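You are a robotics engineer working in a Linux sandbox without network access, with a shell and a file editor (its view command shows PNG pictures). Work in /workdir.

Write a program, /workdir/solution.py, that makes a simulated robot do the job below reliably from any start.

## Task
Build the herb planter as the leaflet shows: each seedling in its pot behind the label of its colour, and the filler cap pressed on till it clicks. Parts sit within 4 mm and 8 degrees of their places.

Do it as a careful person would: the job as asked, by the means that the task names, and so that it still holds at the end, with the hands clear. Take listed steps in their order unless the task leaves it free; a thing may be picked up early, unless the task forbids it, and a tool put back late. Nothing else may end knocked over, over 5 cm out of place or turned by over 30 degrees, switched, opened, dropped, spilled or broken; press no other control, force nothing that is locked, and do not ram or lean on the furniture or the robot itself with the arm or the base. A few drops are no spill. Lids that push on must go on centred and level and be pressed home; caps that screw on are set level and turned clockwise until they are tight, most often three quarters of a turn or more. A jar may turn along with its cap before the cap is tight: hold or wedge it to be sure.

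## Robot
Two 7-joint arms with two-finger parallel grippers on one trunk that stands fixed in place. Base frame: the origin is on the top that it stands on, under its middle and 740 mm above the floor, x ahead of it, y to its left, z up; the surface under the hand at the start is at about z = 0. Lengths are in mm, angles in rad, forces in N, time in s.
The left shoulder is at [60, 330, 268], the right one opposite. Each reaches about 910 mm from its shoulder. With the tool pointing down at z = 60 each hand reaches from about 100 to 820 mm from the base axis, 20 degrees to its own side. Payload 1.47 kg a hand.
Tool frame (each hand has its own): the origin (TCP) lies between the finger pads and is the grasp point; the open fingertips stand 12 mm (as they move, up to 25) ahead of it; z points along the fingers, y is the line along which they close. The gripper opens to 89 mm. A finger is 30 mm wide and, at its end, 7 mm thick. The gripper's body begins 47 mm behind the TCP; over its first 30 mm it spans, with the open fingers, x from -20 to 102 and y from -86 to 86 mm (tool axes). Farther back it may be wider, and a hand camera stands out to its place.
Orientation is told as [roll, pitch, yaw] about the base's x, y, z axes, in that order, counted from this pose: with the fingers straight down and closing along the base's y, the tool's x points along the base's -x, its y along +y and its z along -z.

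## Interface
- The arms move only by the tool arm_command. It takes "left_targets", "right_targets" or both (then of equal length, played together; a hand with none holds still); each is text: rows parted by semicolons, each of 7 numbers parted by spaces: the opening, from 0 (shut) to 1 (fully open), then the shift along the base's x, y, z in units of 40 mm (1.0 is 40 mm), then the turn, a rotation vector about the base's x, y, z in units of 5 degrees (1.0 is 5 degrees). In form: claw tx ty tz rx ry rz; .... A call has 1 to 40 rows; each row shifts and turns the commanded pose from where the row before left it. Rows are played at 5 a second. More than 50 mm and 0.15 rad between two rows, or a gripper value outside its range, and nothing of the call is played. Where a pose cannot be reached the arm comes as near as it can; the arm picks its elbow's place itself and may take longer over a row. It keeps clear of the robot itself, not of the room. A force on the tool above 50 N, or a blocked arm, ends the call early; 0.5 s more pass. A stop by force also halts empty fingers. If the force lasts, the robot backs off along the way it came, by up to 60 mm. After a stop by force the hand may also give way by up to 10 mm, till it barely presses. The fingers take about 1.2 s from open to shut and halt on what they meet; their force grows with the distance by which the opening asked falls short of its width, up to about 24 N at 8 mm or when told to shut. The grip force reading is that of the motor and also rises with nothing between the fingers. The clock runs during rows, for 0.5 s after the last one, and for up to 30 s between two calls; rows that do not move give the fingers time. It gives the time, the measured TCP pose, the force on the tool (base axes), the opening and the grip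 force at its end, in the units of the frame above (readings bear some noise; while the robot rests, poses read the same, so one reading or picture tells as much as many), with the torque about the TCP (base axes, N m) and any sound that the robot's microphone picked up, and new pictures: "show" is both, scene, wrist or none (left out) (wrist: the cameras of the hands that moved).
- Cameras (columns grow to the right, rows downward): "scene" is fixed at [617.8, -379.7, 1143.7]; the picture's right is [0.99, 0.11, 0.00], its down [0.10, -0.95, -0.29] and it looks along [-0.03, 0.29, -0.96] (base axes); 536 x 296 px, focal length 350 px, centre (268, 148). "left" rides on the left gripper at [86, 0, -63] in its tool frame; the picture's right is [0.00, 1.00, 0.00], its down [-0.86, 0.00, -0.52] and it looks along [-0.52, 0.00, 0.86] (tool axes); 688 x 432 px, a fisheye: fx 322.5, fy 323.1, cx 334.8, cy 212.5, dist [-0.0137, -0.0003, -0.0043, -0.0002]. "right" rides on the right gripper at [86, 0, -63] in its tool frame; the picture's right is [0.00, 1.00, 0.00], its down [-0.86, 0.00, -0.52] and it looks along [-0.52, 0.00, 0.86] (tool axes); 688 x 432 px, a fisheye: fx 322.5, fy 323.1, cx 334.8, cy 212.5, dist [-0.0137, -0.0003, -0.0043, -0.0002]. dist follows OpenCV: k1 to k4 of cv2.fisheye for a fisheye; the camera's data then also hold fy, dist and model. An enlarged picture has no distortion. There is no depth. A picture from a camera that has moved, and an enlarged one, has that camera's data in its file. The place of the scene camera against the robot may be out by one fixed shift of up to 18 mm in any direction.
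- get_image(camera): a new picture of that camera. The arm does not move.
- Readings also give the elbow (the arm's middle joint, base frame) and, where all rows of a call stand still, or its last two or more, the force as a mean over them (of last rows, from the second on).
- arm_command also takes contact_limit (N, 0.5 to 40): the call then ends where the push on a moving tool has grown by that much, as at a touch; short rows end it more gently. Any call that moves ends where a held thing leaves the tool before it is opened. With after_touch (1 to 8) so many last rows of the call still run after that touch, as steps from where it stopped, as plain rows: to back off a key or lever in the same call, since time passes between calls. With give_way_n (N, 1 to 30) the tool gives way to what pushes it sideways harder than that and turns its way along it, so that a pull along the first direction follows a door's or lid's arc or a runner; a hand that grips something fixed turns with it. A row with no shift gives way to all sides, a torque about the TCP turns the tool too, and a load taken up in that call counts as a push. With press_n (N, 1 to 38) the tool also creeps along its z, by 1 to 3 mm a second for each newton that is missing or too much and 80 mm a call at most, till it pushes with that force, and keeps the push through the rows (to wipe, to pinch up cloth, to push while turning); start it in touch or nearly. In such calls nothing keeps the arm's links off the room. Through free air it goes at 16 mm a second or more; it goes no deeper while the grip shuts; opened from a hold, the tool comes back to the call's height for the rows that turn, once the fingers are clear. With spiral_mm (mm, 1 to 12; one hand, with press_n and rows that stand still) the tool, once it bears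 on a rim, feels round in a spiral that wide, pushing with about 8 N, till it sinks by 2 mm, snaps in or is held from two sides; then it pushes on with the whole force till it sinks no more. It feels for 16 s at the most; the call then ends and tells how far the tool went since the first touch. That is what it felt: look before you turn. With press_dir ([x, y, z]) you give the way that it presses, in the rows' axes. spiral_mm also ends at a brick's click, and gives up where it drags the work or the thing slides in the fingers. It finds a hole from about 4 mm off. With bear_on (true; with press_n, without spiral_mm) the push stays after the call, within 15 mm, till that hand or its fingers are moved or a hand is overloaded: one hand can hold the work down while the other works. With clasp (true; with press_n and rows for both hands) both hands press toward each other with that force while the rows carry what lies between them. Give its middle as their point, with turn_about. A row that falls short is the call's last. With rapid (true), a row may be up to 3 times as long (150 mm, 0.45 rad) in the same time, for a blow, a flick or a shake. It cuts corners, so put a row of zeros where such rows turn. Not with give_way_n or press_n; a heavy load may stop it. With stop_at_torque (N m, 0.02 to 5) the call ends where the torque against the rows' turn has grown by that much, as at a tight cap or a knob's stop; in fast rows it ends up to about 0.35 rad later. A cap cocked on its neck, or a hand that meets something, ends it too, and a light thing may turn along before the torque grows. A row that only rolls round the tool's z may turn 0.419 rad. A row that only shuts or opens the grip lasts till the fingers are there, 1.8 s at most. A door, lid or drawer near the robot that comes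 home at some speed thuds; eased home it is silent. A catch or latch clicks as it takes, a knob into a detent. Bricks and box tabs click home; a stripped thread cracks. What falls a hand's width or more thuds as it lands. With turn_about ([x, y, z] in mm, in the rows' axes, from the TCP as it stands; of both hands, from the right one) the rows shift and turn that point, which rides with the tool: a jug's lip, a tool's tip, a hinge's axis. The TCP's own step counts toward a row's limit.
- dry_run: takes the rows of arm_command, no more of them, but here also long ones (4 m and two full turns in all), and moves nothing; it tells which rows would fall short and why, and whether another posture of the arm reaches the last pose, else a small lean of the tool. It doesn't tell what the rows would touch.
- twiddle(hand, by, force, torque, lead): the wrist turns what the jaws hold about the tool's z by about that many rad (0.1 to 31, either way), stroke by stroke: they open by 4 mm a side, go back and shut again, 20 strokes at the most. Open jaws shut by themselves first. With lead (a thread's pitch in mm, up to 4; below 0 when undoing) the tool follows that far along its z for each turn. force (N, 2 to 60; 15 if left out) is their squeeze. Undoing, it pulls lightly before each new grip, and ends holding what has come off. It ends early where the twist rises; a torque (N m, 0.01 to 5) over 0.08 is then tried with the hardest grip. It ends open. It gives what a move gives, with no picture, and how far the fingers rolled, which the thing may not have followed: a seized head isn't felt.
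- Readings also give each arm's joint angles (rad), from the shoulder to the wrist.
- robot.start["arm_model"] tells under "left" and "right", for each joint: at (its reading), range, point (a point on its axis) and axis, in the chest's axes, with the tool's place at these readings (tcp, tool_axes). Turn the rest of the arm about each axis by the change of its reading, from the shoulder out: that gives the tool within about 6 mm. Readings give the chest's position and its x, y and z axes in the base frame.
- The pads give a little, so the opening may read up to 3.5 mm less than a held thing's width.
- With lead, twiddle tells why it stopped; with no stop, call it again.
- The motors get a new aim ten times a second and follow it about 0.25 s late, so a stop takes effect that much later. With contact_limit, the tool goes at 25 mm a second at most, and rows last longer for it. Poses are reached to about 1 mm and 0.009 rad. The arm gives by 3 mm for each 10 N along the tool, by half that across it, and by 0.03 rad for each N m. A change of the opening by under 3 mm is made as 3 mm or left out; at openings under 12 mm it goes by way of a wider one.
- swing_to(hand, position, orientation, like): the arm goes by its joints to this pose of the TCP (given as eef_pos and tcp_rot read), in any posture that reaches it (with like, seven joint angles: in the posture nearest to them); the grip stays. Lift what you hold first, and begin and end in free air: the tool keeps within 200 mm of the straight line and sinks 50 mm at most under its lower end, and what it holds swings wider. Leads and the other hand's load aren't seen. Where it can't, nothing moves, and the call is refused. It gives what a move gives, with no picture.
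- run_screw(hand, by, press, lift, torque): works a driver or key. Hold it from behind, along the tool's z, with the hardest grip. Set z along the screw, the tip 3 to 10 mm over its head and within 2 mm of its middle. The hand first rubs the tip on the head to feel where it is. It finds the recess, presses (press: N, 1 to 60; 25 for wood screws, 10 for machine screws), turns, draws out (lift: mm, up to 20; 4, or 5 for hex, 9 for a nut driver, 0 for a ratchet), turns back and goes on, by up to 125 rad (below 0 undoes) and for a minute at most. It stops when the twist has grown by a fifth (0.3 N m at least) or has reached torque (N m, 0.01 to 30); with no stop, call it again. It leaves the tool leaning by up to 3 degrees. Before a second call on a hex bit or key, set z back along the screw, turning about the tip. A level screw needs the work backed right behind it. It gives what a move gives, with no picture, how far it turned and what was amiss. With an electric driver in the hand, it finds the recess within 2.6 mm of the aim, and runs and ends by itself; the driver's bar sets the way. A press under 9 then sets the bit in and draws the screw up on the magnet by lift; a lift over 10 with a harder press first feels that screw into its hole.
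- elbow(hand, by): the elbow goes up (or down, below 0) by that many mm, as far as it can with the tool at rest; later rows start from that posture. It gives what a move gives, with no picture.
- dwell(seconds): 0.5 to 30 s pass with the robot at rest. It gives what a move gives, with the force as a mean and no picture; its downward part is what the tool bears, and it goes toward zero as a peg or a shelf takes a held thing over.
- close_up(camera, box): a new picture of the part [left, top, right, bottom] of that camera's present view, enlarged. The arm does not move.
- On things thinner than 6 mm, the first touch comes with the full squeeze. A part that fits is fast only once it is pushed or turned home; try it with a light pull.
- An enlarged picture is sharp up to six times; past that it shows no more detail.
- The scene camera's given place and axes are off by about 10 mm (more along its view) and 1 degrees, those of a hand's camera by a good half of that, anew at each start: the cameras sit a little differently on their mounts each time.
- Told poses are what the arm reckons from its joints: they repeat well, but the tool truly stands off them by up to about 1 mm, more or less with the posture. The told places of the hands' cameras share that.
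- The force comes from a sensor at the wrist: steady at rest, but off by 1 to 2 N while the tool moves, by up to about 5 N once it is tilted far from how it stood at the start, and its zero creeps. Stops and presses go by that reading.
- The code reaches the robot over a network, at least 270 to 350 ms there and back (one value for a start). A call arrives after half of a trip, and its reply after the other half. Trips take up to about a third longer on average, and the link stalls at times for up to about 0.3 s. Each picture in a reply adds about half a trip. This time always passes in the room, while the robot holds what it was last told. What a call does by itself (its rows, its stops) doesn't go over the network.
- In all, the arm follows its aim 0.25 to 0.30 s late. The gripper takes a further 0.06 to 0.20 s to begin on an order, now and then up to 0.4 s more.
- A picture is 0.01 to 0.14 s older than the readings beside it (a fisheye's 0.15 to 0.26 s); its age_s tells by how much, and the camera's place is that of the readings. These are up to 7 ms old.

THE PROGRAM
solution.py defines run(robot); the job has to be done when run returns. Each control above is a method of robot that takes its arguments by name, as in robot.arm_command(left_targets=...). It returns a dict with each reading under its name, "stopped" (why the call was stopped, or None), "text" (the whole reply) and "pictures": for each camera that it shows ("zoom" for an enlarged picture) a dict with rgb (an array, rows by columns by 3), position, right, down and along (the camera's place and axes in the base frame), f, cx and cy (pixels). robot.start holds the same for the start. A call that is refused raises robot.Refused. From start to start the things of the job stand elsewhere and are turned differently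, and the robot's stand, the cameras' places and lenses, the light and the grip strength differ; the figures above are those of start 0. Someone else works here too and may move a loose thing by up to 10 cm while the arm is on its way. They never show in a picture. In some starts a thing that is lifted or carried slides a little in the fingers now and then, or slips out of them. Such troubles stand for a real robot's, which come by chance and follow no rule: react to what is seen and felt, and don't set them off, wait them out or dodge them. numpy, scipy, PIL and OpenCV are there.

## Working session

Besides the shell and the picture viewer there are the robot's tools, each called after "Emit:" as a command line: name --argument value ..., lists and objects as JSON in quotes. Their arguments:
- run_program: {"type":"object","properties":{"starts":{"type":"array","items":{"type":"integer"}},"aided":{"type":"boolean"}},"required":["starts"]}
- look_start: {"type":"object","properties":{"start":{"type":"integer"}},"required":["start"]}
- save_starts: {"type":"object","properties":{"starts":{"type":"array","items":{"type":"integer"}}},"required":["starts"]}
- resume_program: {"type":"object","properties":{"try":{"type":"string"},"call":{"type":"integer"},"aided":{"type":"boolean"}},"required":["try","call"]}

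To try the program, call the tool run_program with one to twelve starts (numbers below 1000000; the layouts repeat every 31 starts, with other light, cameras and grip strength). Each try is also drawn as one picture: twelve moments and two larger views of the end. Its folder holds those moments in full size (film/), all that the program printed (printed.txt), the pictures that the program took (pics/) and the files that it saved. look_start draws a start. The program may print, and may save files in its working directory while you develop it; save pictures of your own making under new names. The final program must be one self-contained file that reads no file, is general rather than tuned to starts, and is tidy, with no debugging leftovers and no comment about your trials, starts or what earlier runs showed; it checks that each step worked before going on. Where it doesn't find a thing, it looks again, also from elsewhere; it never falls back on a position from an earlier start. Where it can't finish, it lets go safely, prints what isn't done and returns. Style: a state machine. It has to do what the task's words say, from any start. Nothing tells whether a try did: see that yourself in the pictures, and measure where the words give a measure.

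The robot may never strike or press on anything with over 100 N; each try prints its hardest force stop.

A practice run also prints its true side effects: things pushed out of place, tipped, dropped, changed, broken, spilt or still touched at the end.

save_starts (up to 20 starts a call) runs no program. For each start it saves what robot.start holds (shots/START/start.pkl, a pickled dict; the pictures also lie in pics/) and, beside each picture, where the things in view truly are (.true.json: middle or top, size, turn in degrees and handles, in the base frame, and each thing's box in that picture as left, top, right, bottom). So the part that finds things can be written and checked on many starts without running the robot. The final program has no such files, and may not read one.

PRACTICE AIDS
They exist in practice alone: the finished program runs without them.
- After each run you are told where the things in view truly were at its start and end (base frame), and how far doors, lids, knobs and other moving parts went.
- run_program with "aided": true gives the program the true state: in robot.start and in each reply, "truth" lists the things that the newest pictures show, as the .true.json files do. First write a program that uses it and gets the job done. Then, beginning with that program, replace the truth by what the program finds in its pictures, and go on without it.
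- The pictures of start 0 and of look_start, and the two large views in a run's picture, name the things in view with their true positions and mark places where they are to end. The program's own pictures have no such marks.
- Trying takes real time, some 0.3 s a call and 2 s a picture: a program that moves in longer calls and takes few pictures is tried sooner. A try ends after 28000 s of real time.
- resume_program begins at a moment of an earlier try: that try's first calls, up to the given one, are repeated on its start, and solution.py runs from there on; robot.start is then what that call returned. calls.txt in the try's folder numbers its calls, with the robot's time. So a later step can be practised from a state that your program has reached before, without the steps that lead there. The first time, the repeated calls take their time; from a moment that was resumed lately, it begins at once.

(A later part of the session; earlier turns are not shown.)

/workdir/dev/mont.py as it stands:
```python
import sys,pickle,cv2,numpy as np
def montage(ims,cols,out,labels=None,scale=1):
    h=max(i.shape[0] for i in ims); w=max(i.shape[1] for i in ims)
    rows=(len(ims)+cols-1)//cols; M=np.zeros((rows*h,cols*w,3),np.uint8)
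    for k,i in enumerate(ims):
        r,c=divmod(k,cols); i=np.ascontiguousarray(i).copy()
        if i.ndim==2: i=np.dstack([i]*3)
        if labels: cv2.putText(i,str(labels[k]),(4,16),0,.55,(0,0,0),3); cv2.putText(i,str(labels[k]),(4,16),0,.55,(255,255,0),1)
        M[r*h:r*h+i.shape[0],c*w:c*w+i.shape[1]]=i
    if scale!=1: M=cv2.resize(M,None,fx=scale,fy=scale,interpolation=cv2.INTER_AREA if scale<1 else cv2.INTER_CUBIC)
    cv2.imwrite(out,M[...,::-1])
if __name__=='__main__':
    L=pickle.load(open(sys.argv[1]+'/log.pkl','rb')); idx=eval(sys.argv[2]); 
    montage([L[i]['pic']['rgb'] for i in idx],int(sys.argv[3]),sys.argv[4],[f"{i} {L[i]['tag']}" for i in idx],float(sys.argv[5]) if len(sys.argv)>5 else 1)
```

View /workdir/pics/m1.png

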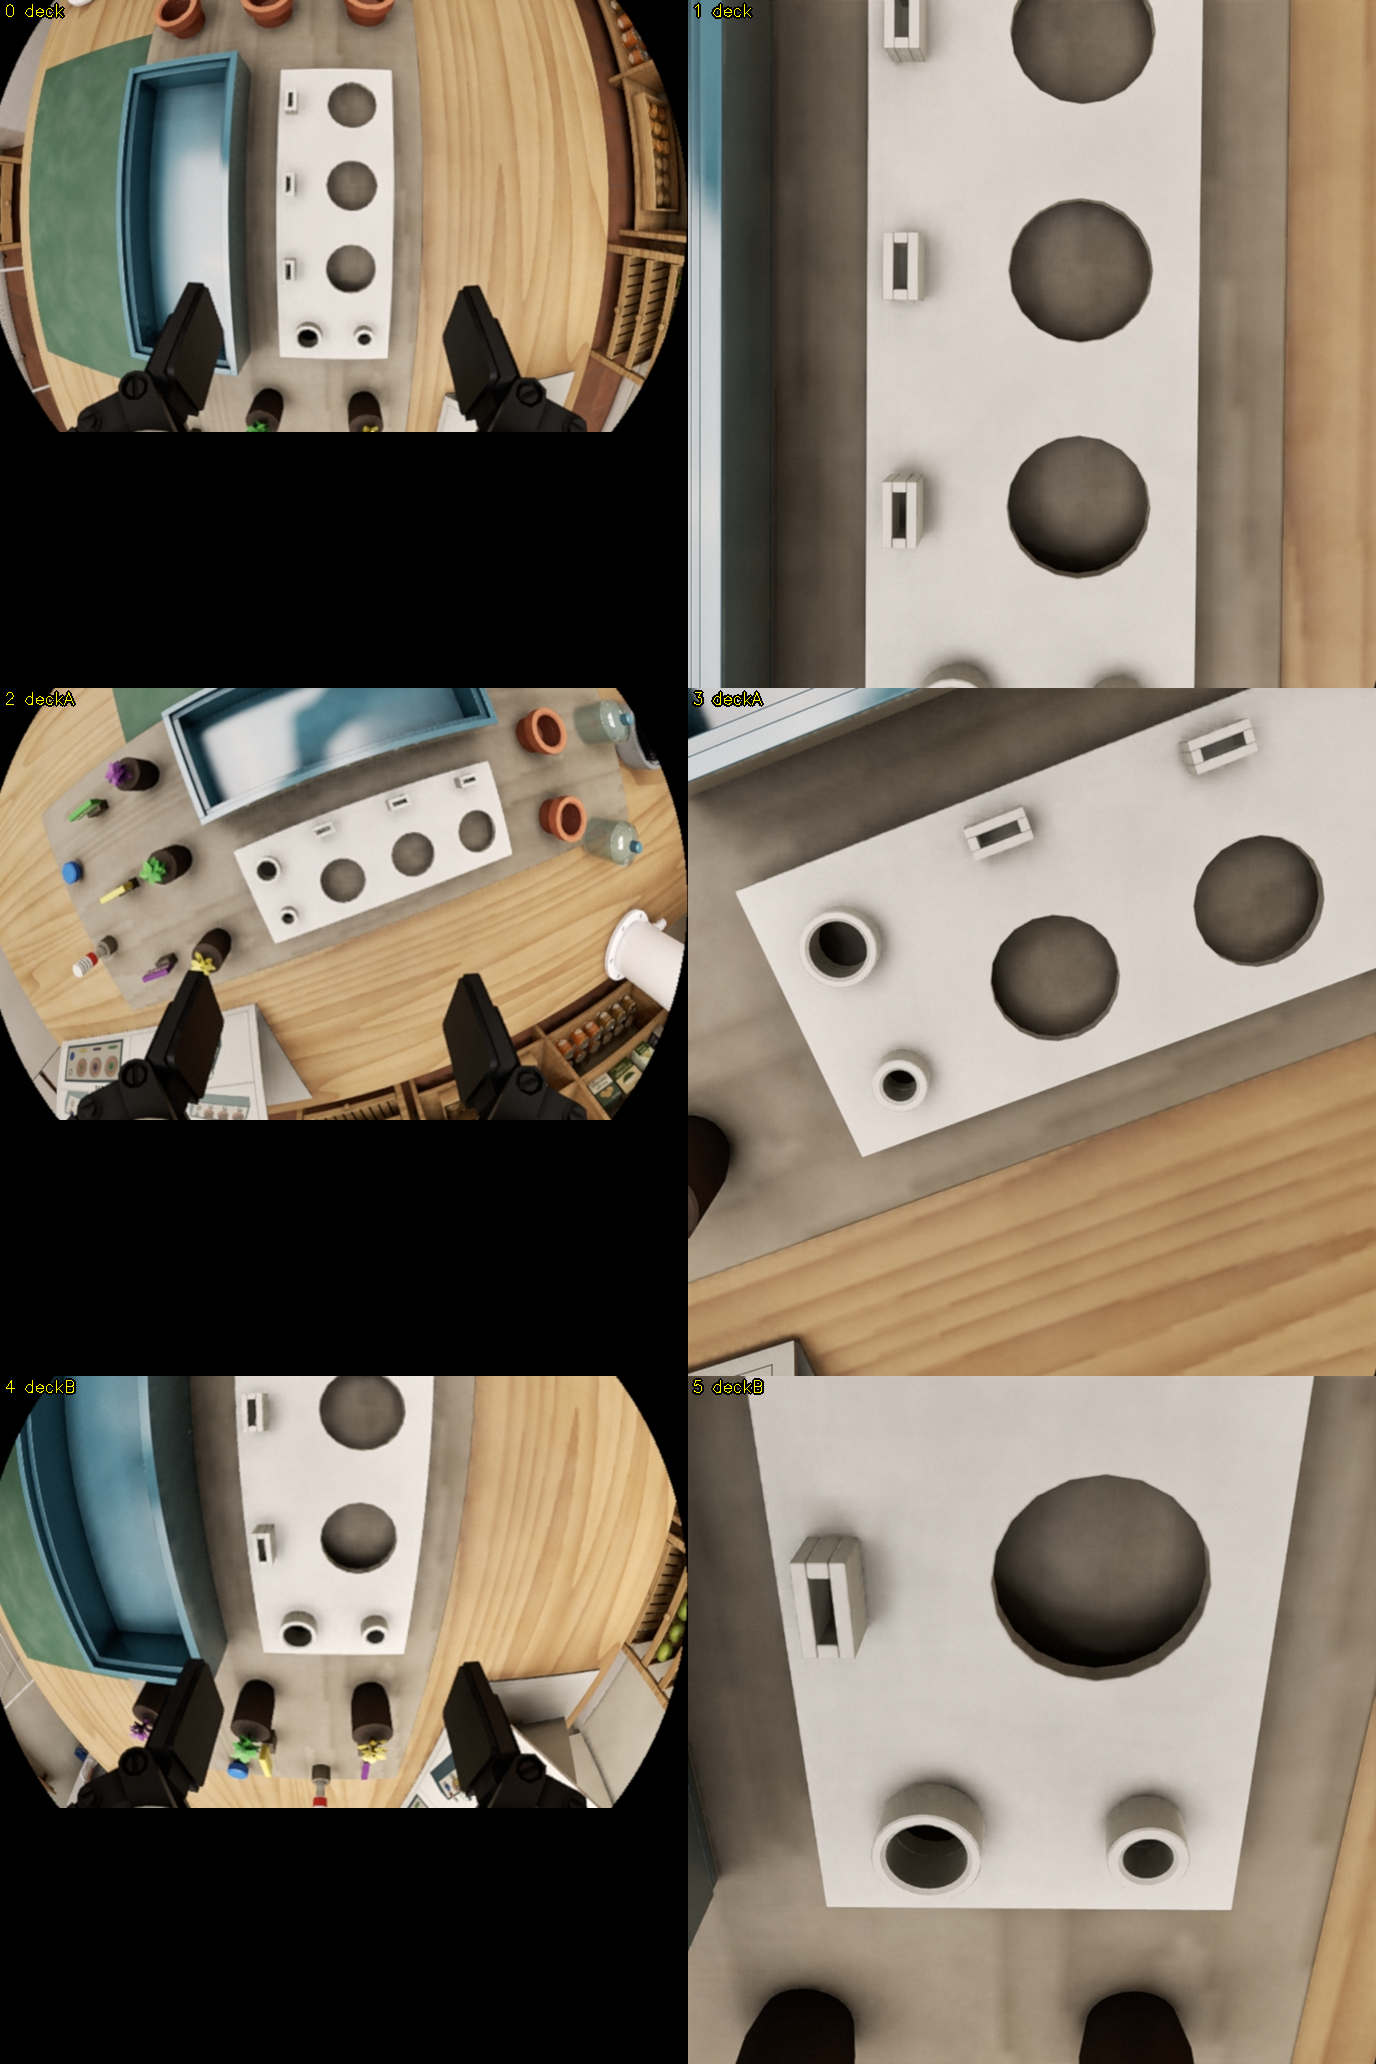

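View /workdir/pics/m2.png

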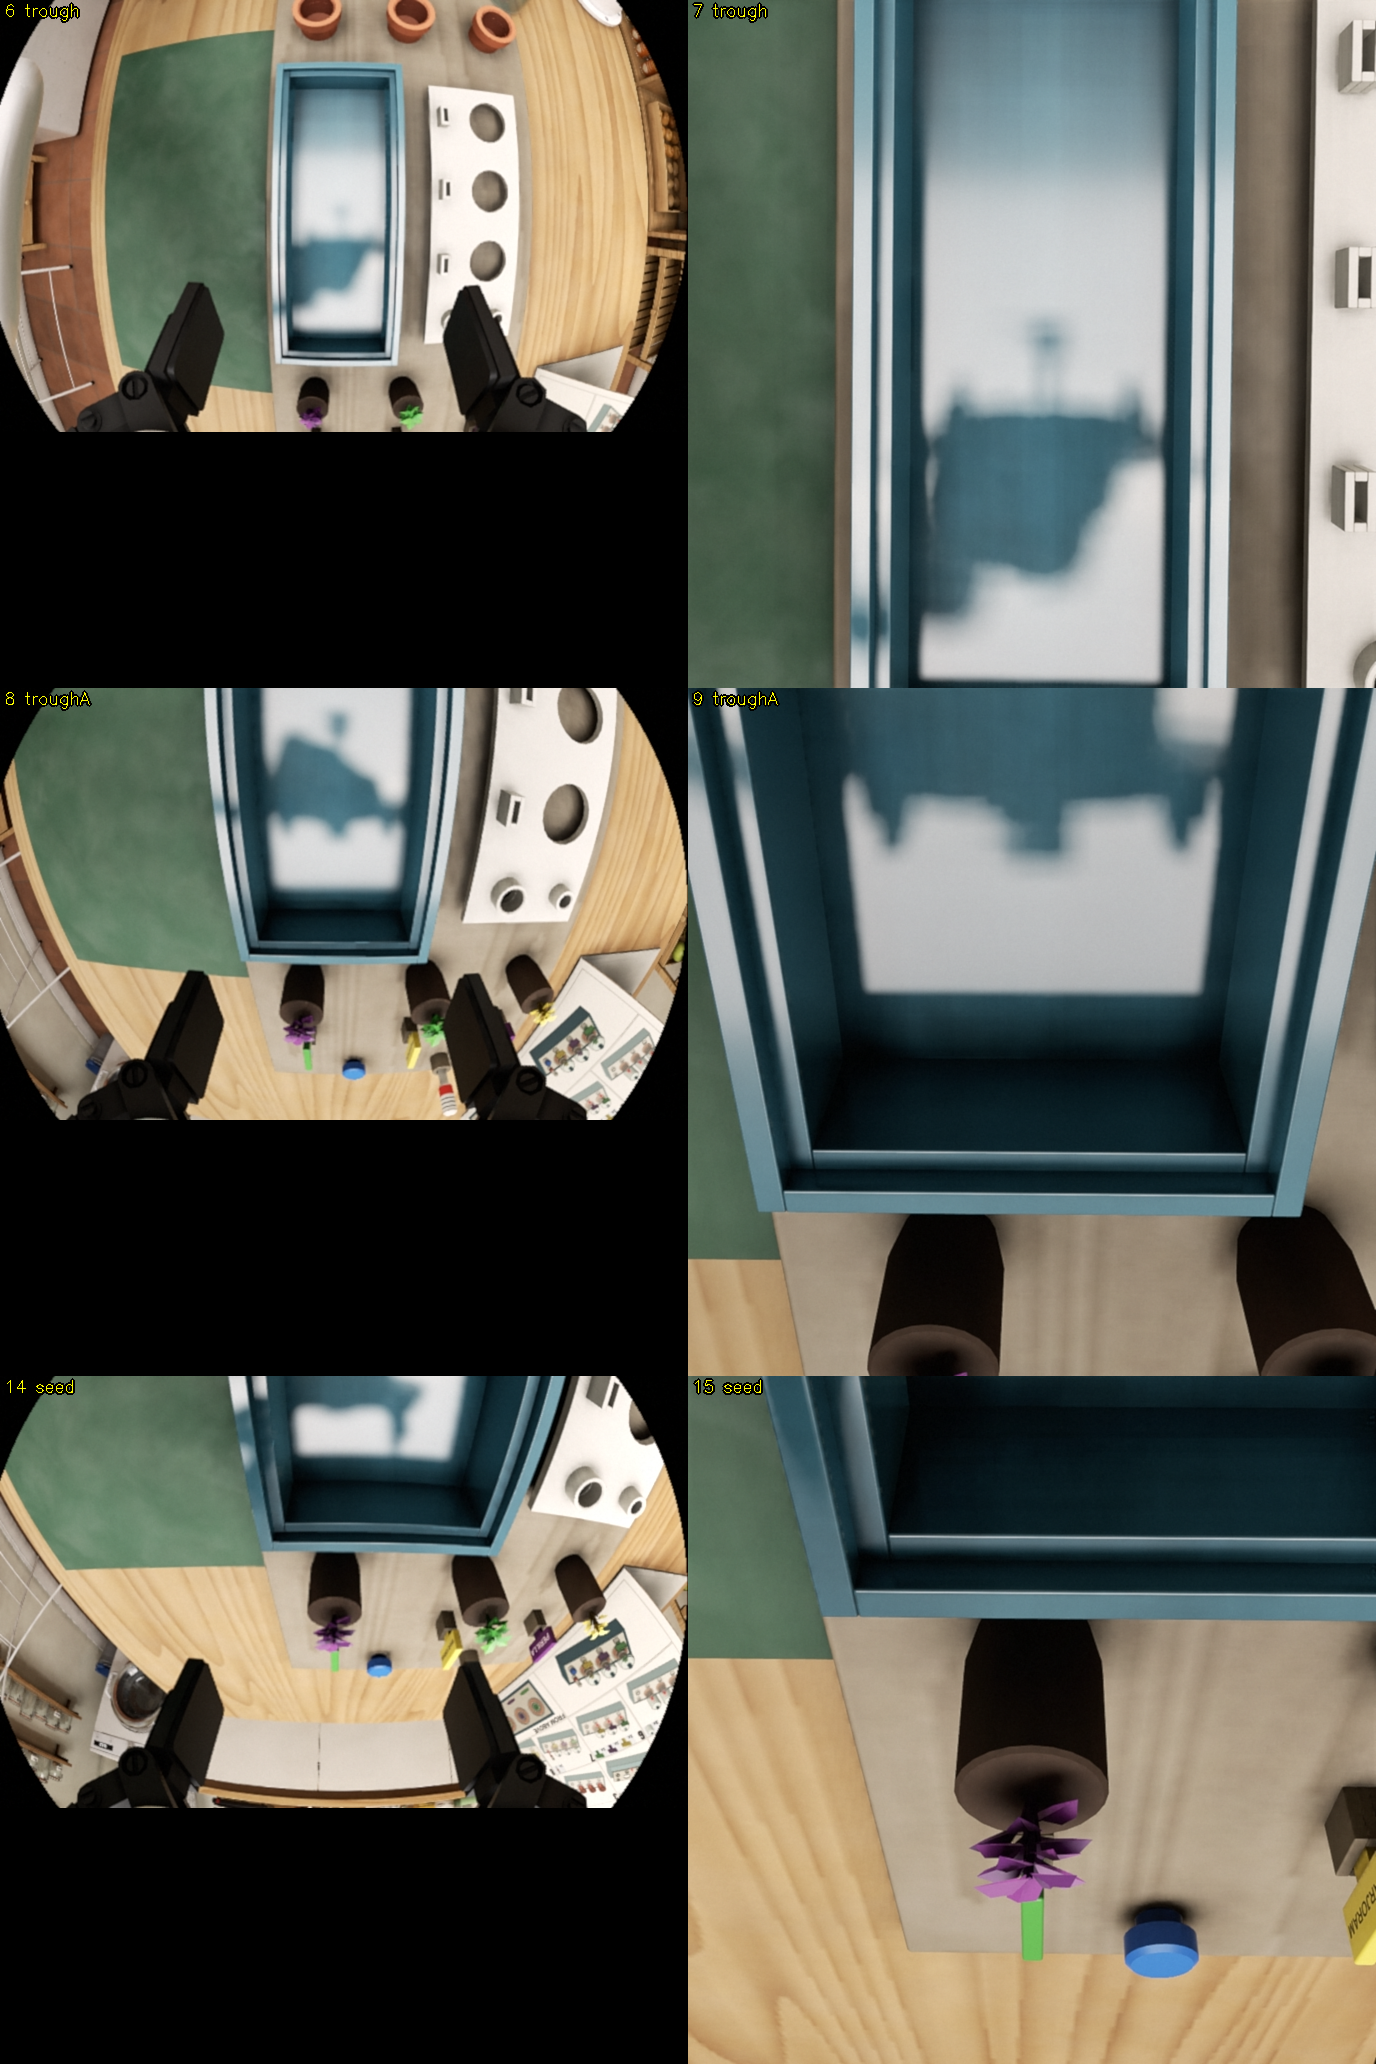

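View /workdir/pics/m3.png

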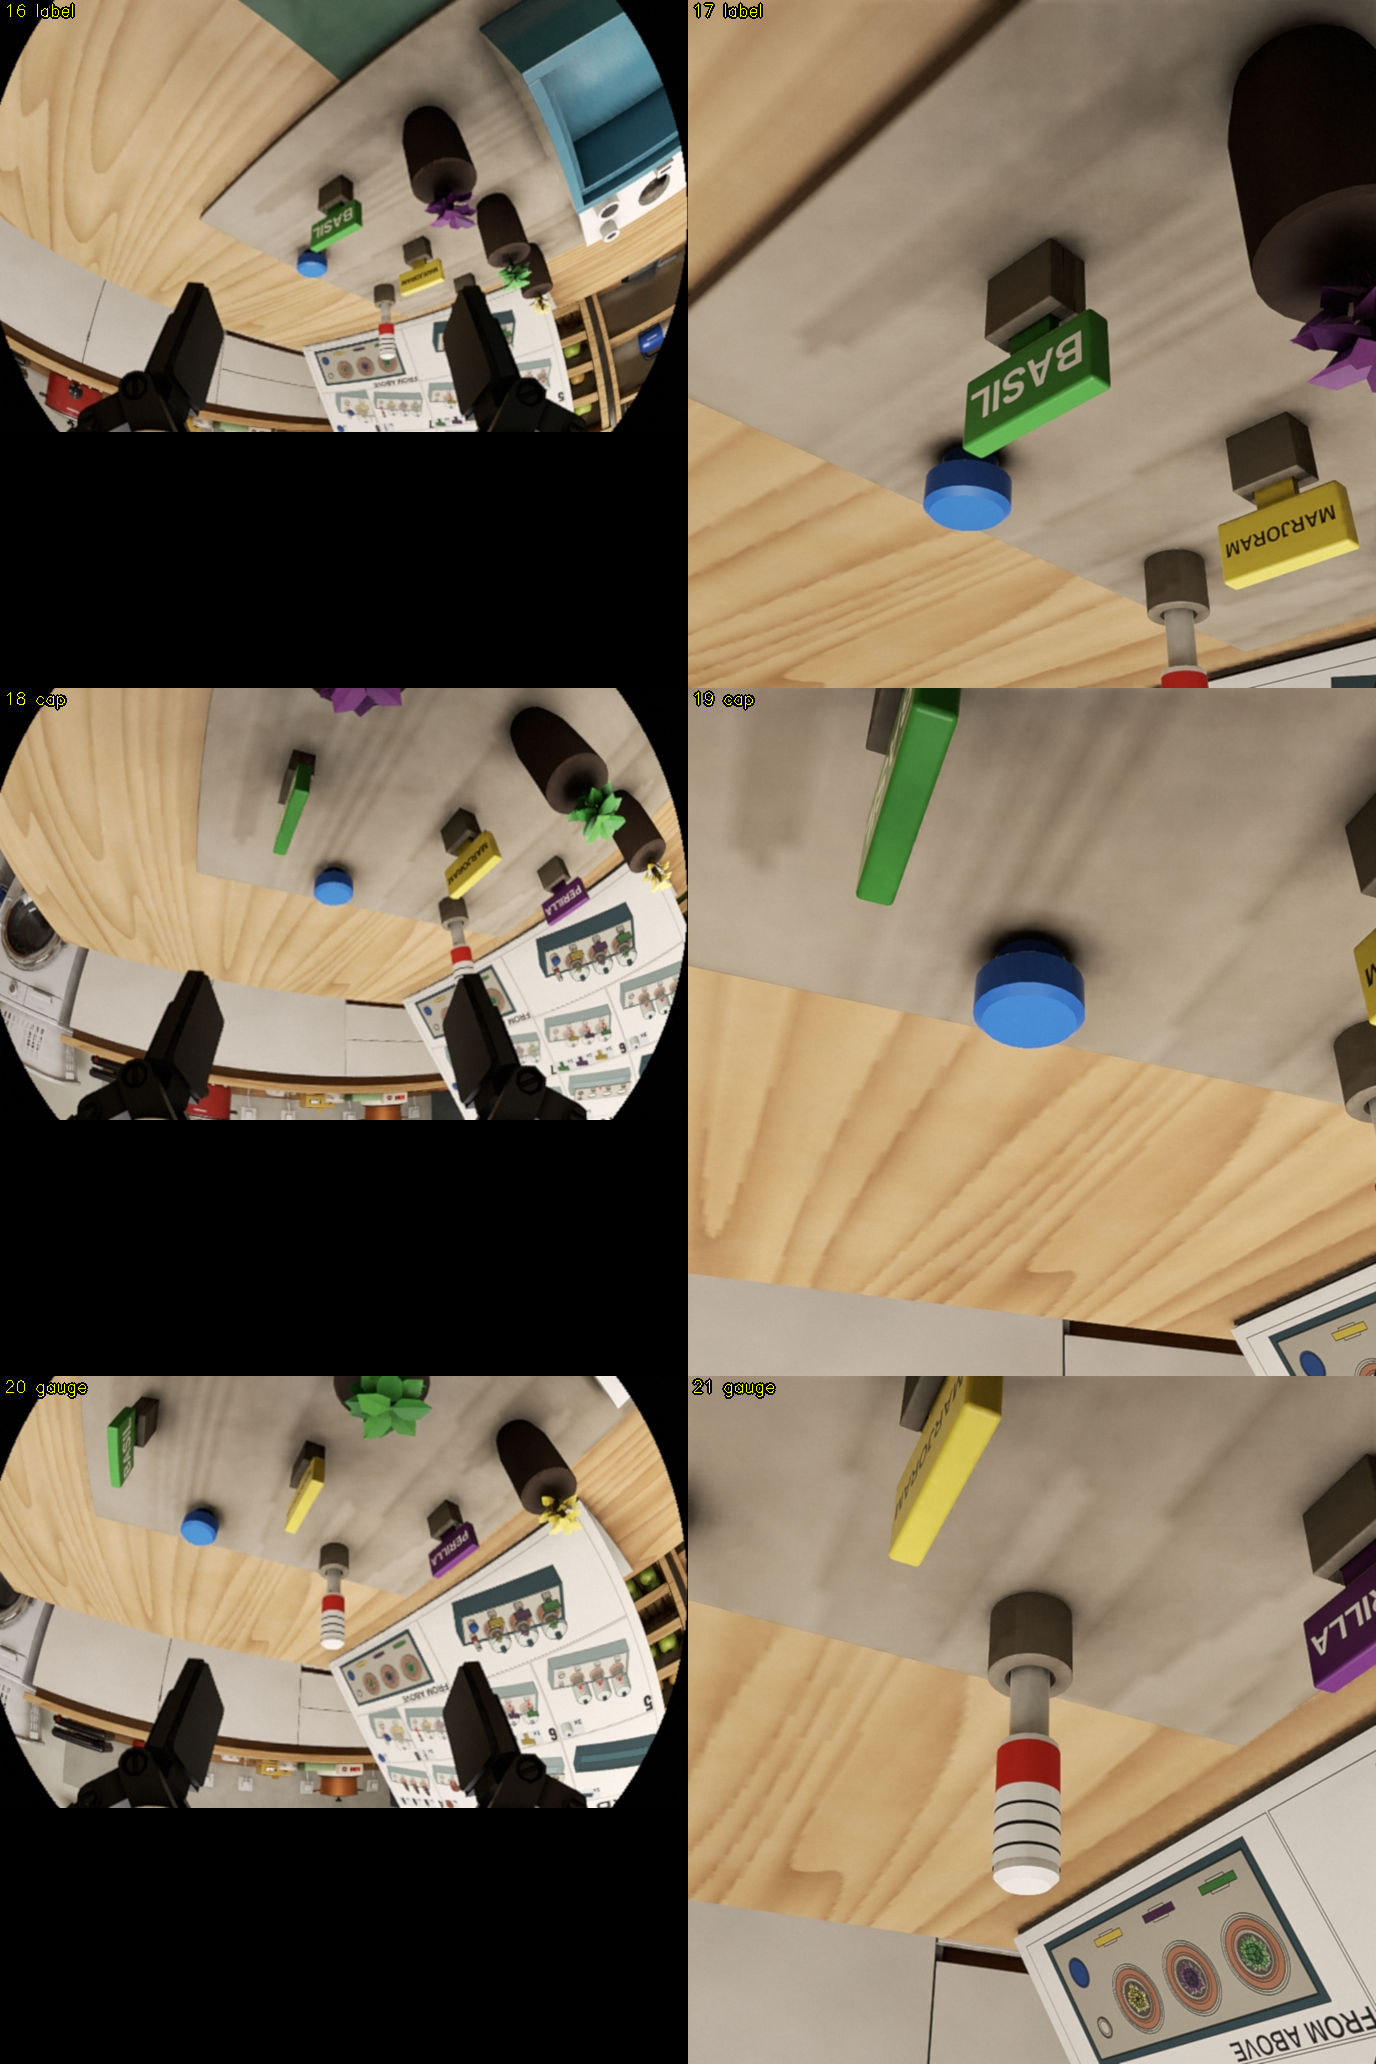

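```bash
cd /workdir; cat > dev/cam0.py <<'E'
import numpy as np, cv2, pickle
from scipy.spatial.transform import Rotation as Rot
from scipy.optimize import least_squares
R0=np.diag([-1.,1.,-1.])
def rpy2R(r): return Rot.from_euler('xyz',r).as_matrix()@R0
class Cam:
    def __init__(s,pic,corr=np.zeros(6),base=None):
        s.pic=pic; s.rgb=pic['rgb']; s.f=pic['f']; s.fy=pic.get('fy',pic['f']); s.cx=pic['cx']; s.cy=pic['cy']; s.k=pic.get('dist')
        A=np.array([pic['right'],pic['down'],pic['along']]).T; U,_,V=np.linalg.svd(A); s.A0=U@V; s.p0=np.array(pic['position'],float)
        s.B=s.A0 if base is None else base.A0
        s.set(corr)
    def set(s,c):
        s.p=s.p0+s.B@c[:3]; s.A=s.B@Rot.from_rotvec(c[3:]).as_matrix()@s.B.T@s.A0; return s
    def proj(s,P):
        q=(np.asarray(P,float)-s.p)@s.A
        if s.k is None: return np.stack([s.f*q[...,0]/q[...,2]+s.cx,s.fy*q[...,1]/q[...,2]+s.cy],-1)
        r=np.hypot(q[...,0],q[...,1])+1e-9; t=np.arctan2(r,q[...,2]); k=s.k; t2=t*t
        d=t*(1+t2*(k[0]+t2*(k[1]+t2*(k[2]+t2*k[3]))))/r
        return np.stack([s.f*q[...,0]*d+s.cx,s.fy*q[...,1]*d+s.cy],-1)
    def local(s,uv):
        uv=np.asarray(uv,float); x=(uv[...,0]-s.cx)/s.f; y=(uv[...,1]-s.cy)/s.fy
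        if s.k is None: d=np.stack([x,y,np.ones_like(x)],-1); return d/np.linalg.norm(d,axis=-1,keepdims=True)
        r=np.hypot(x,y)+1e-9; t=r.copy(); k=s.k
        for _ in range(8): t2=t*t; t=r/(1+t2*(k[0]+t2*(k[1]+t2*(k[2]+t2*k[3]))))
        return np.stack([np.sin(t)*x/r,np.sin(t)*y/r,np.cos(t)],-1)
    def ray(s,uv): return s.local(uv)@s.A.T
    def hit(s,uv,z):
        d=s.ray(uv); return s.p+d*((z-s.p[2])/d[...,2])[...,None]
    def ortho(s,x0,x1,y0,y1,z,res=1.):
        X,Y=np.meshgrid(np.arange(x0,x1,res),np.arange(y1,y0,-res)); P=np.dstack([X,Y,np.full_like(X,z)]); uv=s.proj(P).astype(np.float32)
        return cv2.remap(s.rgb,uv[...,0],uv[...,1],cv2.INTER_CUBIC),P,uv
E
cat > dev/a1.py <<'E'
from cam0 import *
L=pickle.load(open('/workdir/runs/004_start11/log.pkl','rb'))
np.set_printoptions(suppress=True,precision=4,linewidth=160)
for l in L:
    c=Cam(l['pic']); R=rpy2R(l['rd']['right_tcp_rot']); p=np.array(l['rd']['right_eef_pos'])
    print(l['tag'],l['cam'],(R.T@(c.p-p)).round(2),(R.T@c.A)[:,2],(R.T@c.A)[:,0],c.f,c.cx,c.cy,c.rgb.shape,l['pic'].get('age_s'))
print(L[0]['truth'][:2])
E
cd dev; python3 a1.py
```

```text
deck right [ 86.71   0.3  -62.91] [-0.5183  0.0015  0.8552] [ 0.0008  1.     -0.0013] 322.5 334.8 212.5 (432, 688, 3) 0.221
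deck rightz [ 86.71   0.3  -62.91] [-0.5183  0.0016  0.8552] [ 0.0008  1.     -0.0015] 904.2 343.3 345.5 (688, 688, 3) 0.226
deckA right [ 86.16   0.64 -63.03] [-0.5192 -0.0002  0.8547] [0.0017 1.     0.0013] 322.5 334.8 212.5 (432, 688, 3) 0.211
deckA rightz [ 86.16   0.64 -63.03] [-0.5191 -0.0002  0.8547] [0.0017 1.     0.0012] 904.2 343.3 345.5 (688, 688, 3) 0.226
deckB right [ 86.92   0.42 -62.87] [-0.519   0.0012  0.8548] [ 0.001   1.     -0.0008] 322.5 334.8 212.5 (432, 688, 3) 0.204
deckB rightz [ 86.92   0.42 -62.87] [-0.519   0.0012  0.8548] [ 0.001   1.     -0.0008] 904.2 343.3 345.5 (688, 688, 3) 0.212
trough right [ 86.64   0.22 -62.99] [-0.5194  0.0014  0.8545] [ 0.0022  1.     -0.0003] 322.5 334.8 212.5 (432, 688, 3) 0.21
trough rightz [ 86.64   0.22 -62.99] [-0.5194  0.0014  0.8545] [ 0.0021  1.     -0.0004] 904.2 343.3 345.5 (688, 688, 3) 0.215
troughA right [ 86.79   0.35 -63.03] [-0.5181  0.0021  0.8553] [ 0.0017  1.     -0.0014] 322.5 334.8 212.5 (432, 688, 3) 0.226
troughA rightz [ 86.69   0.35 -63.03] [-0.518   0.0019  0.8554] [ 0.0016  1.     -0.0013] 904.2 343.3 345.5 (688, 688, 3) 0.23
pot right [ 86.2    0.34 -63.07] [-0.5183  0.0005  0.8552] [0.0023 1.     0.0008] 322.5 334.8 212.5 (432, 688, 3) 0.228
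pot rightz [ 86.3    0.37 -63.07] [-0.5183  0.0005  0.8552] [0.0022 1.     0.0008] 904.2 343.3 345.5 (688, 688, 3) 0.222
cloche right [ 85.55   0.13 -63.07] [-0.5173  0.0006  0.8558] [0.002  1.     0.0006] 322.5 334.8 212.5 (432, 688, 3) 0.236
cloche rightz [ 85.58   0.04 -63.07] [-0.5175  0.0006  0.8557] [0.0019 1.     0.0004] 904.2 343.3 345.5 (688, 688, 3) 0.211
seed right [ 86.38   0.39 -63.25] [-0.5189  0.0019  0.8548] [ 0.0014  1.     -0.0013] 322.5 334.8 212.5 (432, 688, 3) 0.229
seed rightz [ 86.38   0.39 -63.25] [-0.5189  0.0017  0.8548] [ 0.0014  1.     -0.0012] 904.2 343.3 345.5 (688, 688, 3) 0.237
label right [ 86.32   0.55 -63.23] [-0.519   0.0004  0.8548] [0.0015 1.     0.0004] 322.5 334.8 212.5 (432, 688, 3) 0.215
label rightz [ 86.32   0.55 -63.23] [-0.519   0.0004  0.8548] [0.0015 1.     0.0005] 904.2 343.3 345.5 (688, 688, 3) 0.21
cap right [ 86.2    0.63 -63.14] [-0.5176  0.0005  0.8556] [ 0.0004  1.     -0.0004] 322.5 334.8 212.5 (432, 688, 3) 0.22
cap rightz [ 86.1    0.5  -63.21] [-0.5177  0.0004  0.8556] [ 0.0004  1.     -0.0003] 904.2 343.3 345.5 (688, 688, 3) 0.224
gauge right [ 86.23   0.18 -63.11] [-0.5176  0.0019  0.8556] [ 0.001   1.     -0.0016] 322.5 334.8 212.5 (432, 688, 3) 0.208
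gauge rightz [ 86.23   0.18 -63.11] [-0.5176  0.0019  0.8556] [ 0.0011  1.     -0.0016] 904.2 343.3 345.5 (688, 688, 3) 0.216
[{'name': 'glazed trough', 'centre': [430.0, -96.0, 35.0], 'size': [272.0, 112.0, 49.0], 'yaw': 0.0, 'tilt': 0, 'foot_top_z': [10.0, 59.0]}, {'name': 'planter deck', 'centre': [430.0, 41.0, 32.0], 'size': [258.0, 98.0, 20.0], 'yaw': 0.0, 'tilt': 0, 'foot_top_z': [22.0, 42.0]}]
```

```bash
cd /workdir/dev; cat > ba.py <<'E'
from cam0 import *
np.set_printoptions(suppress=True,precision=3,linewidth=160)
def feats(c,res=1.0):
    x0,x1,y0,y1=60,960,-480,330
    im,P,uv=c.ortho(x0,x1,y0,y1,5,res)
    dist=np.linalg.norm(P-c.p,axis=2); cosv=(c.p[2]-5)/dist
    ok=(uv[...,0]>8)&(uv[...,0]<680)&(uv[...,1]>8)&(uv[...,1]<424)&(np.hypot(uv[...,0]-c.cx,uv[...,1]-c.cy)<310)&(cosv>.45)
    ok&=~((uv[...,1]>275)&(np.abs(np.abs(uv[...,0]-c.cx)-185)<90))
    g=cv2.cvtColor(im,cv2.COLOR_RGB2GRAY)
    return g,ok,P
def match(a,b,res=1.0,W=24,S=8):
    out=[]
    ga,oka,P=a; gb,okb,_=b; ok=cv2.erode((oka&okb).astype(np.uint8),np.ones((2*(W//2+S)+1,)*2))
    if ok.sum()<100: return out
    pts=cv2.goodFeaturesToTrack(cv2.GaussianBlur(ga,(0,0),1),600,1e-4,12,mask=ok,blockSize=15)
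    if pts is None: return out
    h=W//2
    for x,y in pts[:,0].astype(int):
        if min(x,y)<h+S or y+h+S>=ga.shape[0] or x+h+S>=ga.shape[1]: continue
        T=ga[y-h:y+h+1,x-h:x+h+1]; I=gb[y-h-S:y+h+S+1,x-h-S:x+h+S+1]
        r=cv2.matchTemplate(I,T,cv2.TM_CCOEFF_NORMED); j,i=np.unravel_index(r.argmax(),r.shape)
        if r[j,i]<.85 or min(i,j)==0 or max(i,j)==2*S: continue
        q=r[j-1:j+2,i-1:i+2].astype(float); g=np.array([q[1,2]-q[1,0],q[2,1]-q[0,1]])/2
        H=np.array([[q[1,2]+q[1,0]-2*q[1,1],(q[2,2]+q[0,0]-q[0,2]-q[2,0])/4],[0,q[2,1]+q[0,1]-2*q[1,1]]]); H[1,0]=H[0,1]
        e=np.linalg.eigvalsh(-H)
        if e[0]<.015: continue
        d=-np.linalg.solve(H,g)
        if np.abs(d).max()>1: continue
        out.append((P[y,x],P[y,x]+np.array([i-S+d[0],-(j-S+d[1]),0])*res))
    return out
def calibrate(pics,verbose=True):
    C=[Cam(p) for p in pics]; corr=np.zeros(6)
    for it in range(2):
        for c in C: c.set(corr)
        F=[feats(c) for c in C]; M=[]
        for i in range(len(C)):
            for j in range(i+1,len(C)):
                m=match(F[i],F[j],S=14 if it==0 else 10)
                if len(m)>5:
                    m=np.array(m); M.append((i,j,C[i].proj(m[:,0]),C[j].proj(m[:,1])))
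        def res(x,withz=False):
            n=len(C); o=[];Z=[]
            for k,c in enumerate(C): c.set(x[:6]+(x[6+6*k:12+6*k] if len(x)>6 else 0))
            for i,j,a,b in M:
                da,db=C[i].ray(a),C[j].ray(b); nn=np.cross(da,db); s=np.linalg.norm(nn,axis=1); 
                base=C[j].p-C[i].p; o.append(nn@base/s)
                t=np.einsum('ij,ij->i',np.cross(base,db),nn)/s**2; Z.append(C[i].p+da*t[:,None])
            if withz: return np.concatenate(o),np.concatenate(Z)
            return np.r_[np.concatenate(o),x[:3]/20,x[3:6]/.04,(x[6:].reshape(-1,6)/[.5,.5,.5,.001,.001,.001]).ravel()*.3]
        r=least_squares(res,corr,loss='cauchy',f_scale=.3,x_scale=[1,1,1,.003,.003,.003]); corr=r.x
        e,Z=res(corr,True)
        if verbose: print(len(e),corr[:3],np.degrees(corr[3:]),'median err',np.median(np.abs(e)))
    r=least_squares(res,np.r_[corr,np.zeros(6*len(C))],loss='cauchy',f_scale=.3,x_scale=[1,1,1,.003,.003,.003]*(len(C)+1))
    e,Z=res(r.x,True)
    if verbose:
        print(r.x[:3],np.degrees(r.x[3:6]),np.median(np.abs(e))); print(r.x[6:].reshape(-1,6)*[1,1,1,1000,1000,1000])
        hh,ed=np.histogram(Z[np.abs(e)<.3,2],np.arange(-5,16,1.)); print(dict(zip(ed.tolist(),hh.tolist())))
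    return r.x[:6],r.x[6:].reshape(-1,6)
if __name__=='__main__':
    import sys
    L=pickle.load(open(sys.argv[1]+'/log.pkl','rb'))
    L=[l for l in L if l['cam']==sys.argv[2]]
    pickle.dump(calibrate([l['pic'] for l in L]),open(sys.argv[1]+f'/cal_{sys.argv[2]}.pkl','wb'))
E
time python3 ba.py ../runs/004_start11 right
```

```text
200 [ 1.568 -2.691 -4.859] [-0.251 -0.433 -0.478] median err 0.27191823058440434
220 [ 1.672 -2.633 -5.293] [-0.278 -0.466 -0.541] median err 0.3115254715865031
[ 1.75  -2.87  -5.337] [-0.258 -0.489 -0.51 ] 0.15748014485123304
[[ 0.238 -0.223 -0.256  0.042  0.143 -0.321]
 [ 0.342  0.229 -0.852 -0.296 -0.188  0.513]
 [-0.242  0.244  0.243 -0.138 -0.098 -0.047]
 [-0.037 -0.013 -1.004 -0.045 -0.165  0.143]
 [-0.354  0.475  0.424 -0.266  0.095  0.434]
 [-0.073  0.251  0.268  0.454 -0.342 -0.123]
 [-0.075 -0.257 -0.033 -0.341  0.135 -0.023]
 [-0.077  0.056 -0.006 -0.074  0.146 -1.067]
 [ 0.265 -0.239 -0.015  0.044  0.095  0.203]
 [ 0.263 -0.115  0.383  0.554  0.468 -0.113]
 [-0.153 -0.256 -0.372  0.171 -0.309 -0.053]]
{-5.0: 0, -4.0: 0, -3.0: 1, -2.0: 7, -1.0: 2, 0.0: 3, 1.0: 3, 2.0: 6, 3.0: 2, 4.0: 3, 5.0: 0, 6.0: 2, 7.0: 3, 8.0: 0, 9.0: 7, 10.0: 2, 11.0: 3, 12.0: 2, 13.0: 1, 14.0: 2}
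real	0m8.573s
user	0m9.676s
sys	0m0.726s
```

```bash
cd /workdir/dev; cat > a2.py <<'E'
from cam0 import *
from mont import montage
L=pickle.load(open('/workdir/runs/004_start11/log.pkl','rb'))
corr,_=pickle.load(open('/workdir/runs/004_start11/cal_right.pkl','rb'))
def grid(im,x0,x1,y0,y1,res,ox,oy):
    im=im.copy()
    for x in range(int(np.ceil((x0-ox)/10))*10,int(x1-ox),10):
        u=int((x+ox-x0)/res); cv2.line(im,(u,0),(u,8),(255,0,0)); 
        if x%20==0: cv2.putText(im,str(x),(u-10,20),0,.4,(255,0,0))
    for y in range(int(np.ceil((y0-oy)/10))*10,int(y1-oy),10):
        v=int((y1-y-oy)/res); cv2.line(im,(0,v),(8,v),(255,0,0)); cv2.putText(im,str(y),(10,v+4),0,.4,(255,0,0))
    return im
ims=[]
for i,z,box,o in [(0,26,(290,570,-20,100),(430,41)),(6,59,(290,570,-156,-36),(430,-96))]:
    c=Cam(L[i]['pic'],corr); ims.append(grid(c.ortho(*box,z,.2)[0],*box,.2,*o))
montage(ims,1,'../pics/m1.png')
c=Cam(L[5]['pic'],corr,Cam(L[4]['pic']))
ox,oy=688,1376
for n,uv,z in [('corner',(827,1906),26),('corner',(1232,1909),26),('hole top',(1103,1475),26),('hole l',(992,1577),26),('hole r',(1211,1572),26),
 ('slot',(791,1566),38),('slot',(851,1566),38),('slot',(803,1657),38),('slot',(857,1657),38),('slot in',(810,1579),38),('slot in',(831,1579),38),('slot in',(816,1645),38),('slot base',(866,1537),26),('slot base',(808,1537),26),
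 ('neck l',(872,1856),38),('neck r',(981,1856),38),('neck il',(886,1857),38),('neck ir',(967,1857),38),('g l',(1108,1858),38),('g r',(1189,1858),38),('g il',(1123,1858),38),('g ir',(1173,1858),38)]:
    print(n,(c.hit(np.array(uv)-[ox,oy],z)-[430,41,0]).round(1))
E
python3 a2.py
```

```text
corner [130.6 -48.2  26. ]
corner [130.6  50.9  26. ]
hole top [24.3 14.8 26. ]
hole l [44.4 -6.  26. ]
hole r [43.1 36.6 26. ]
slot [ 37.6 -41.6  38. ]
slot [ 37.5 -30.8  38. ]
slot [ 56.  -41.8  38. ]
slot [ 55.9 -31.5  38. ]
slot in [ 40.1 -38.5  38. ]
slot in [ 40.  -34.7  38. ]
slot in [ 53.4 -39.   38. ]
slot base [ 36.4 -29.9  26. ]
slot base [ 36.4 -41.   26. ]
neck l [104.7 -33.   38. ]
neck r [104.5  -9.1  38. ]
neck il [105.  -29.9  38. ]
neck ir [104.8 -12.2  38. ]
g l [104.8  18.6  38. ]
g r [104.7  36.3  38. ]
g il [104.8  21.9  38. ]
g ir [104.7  32.8  38. ]
```

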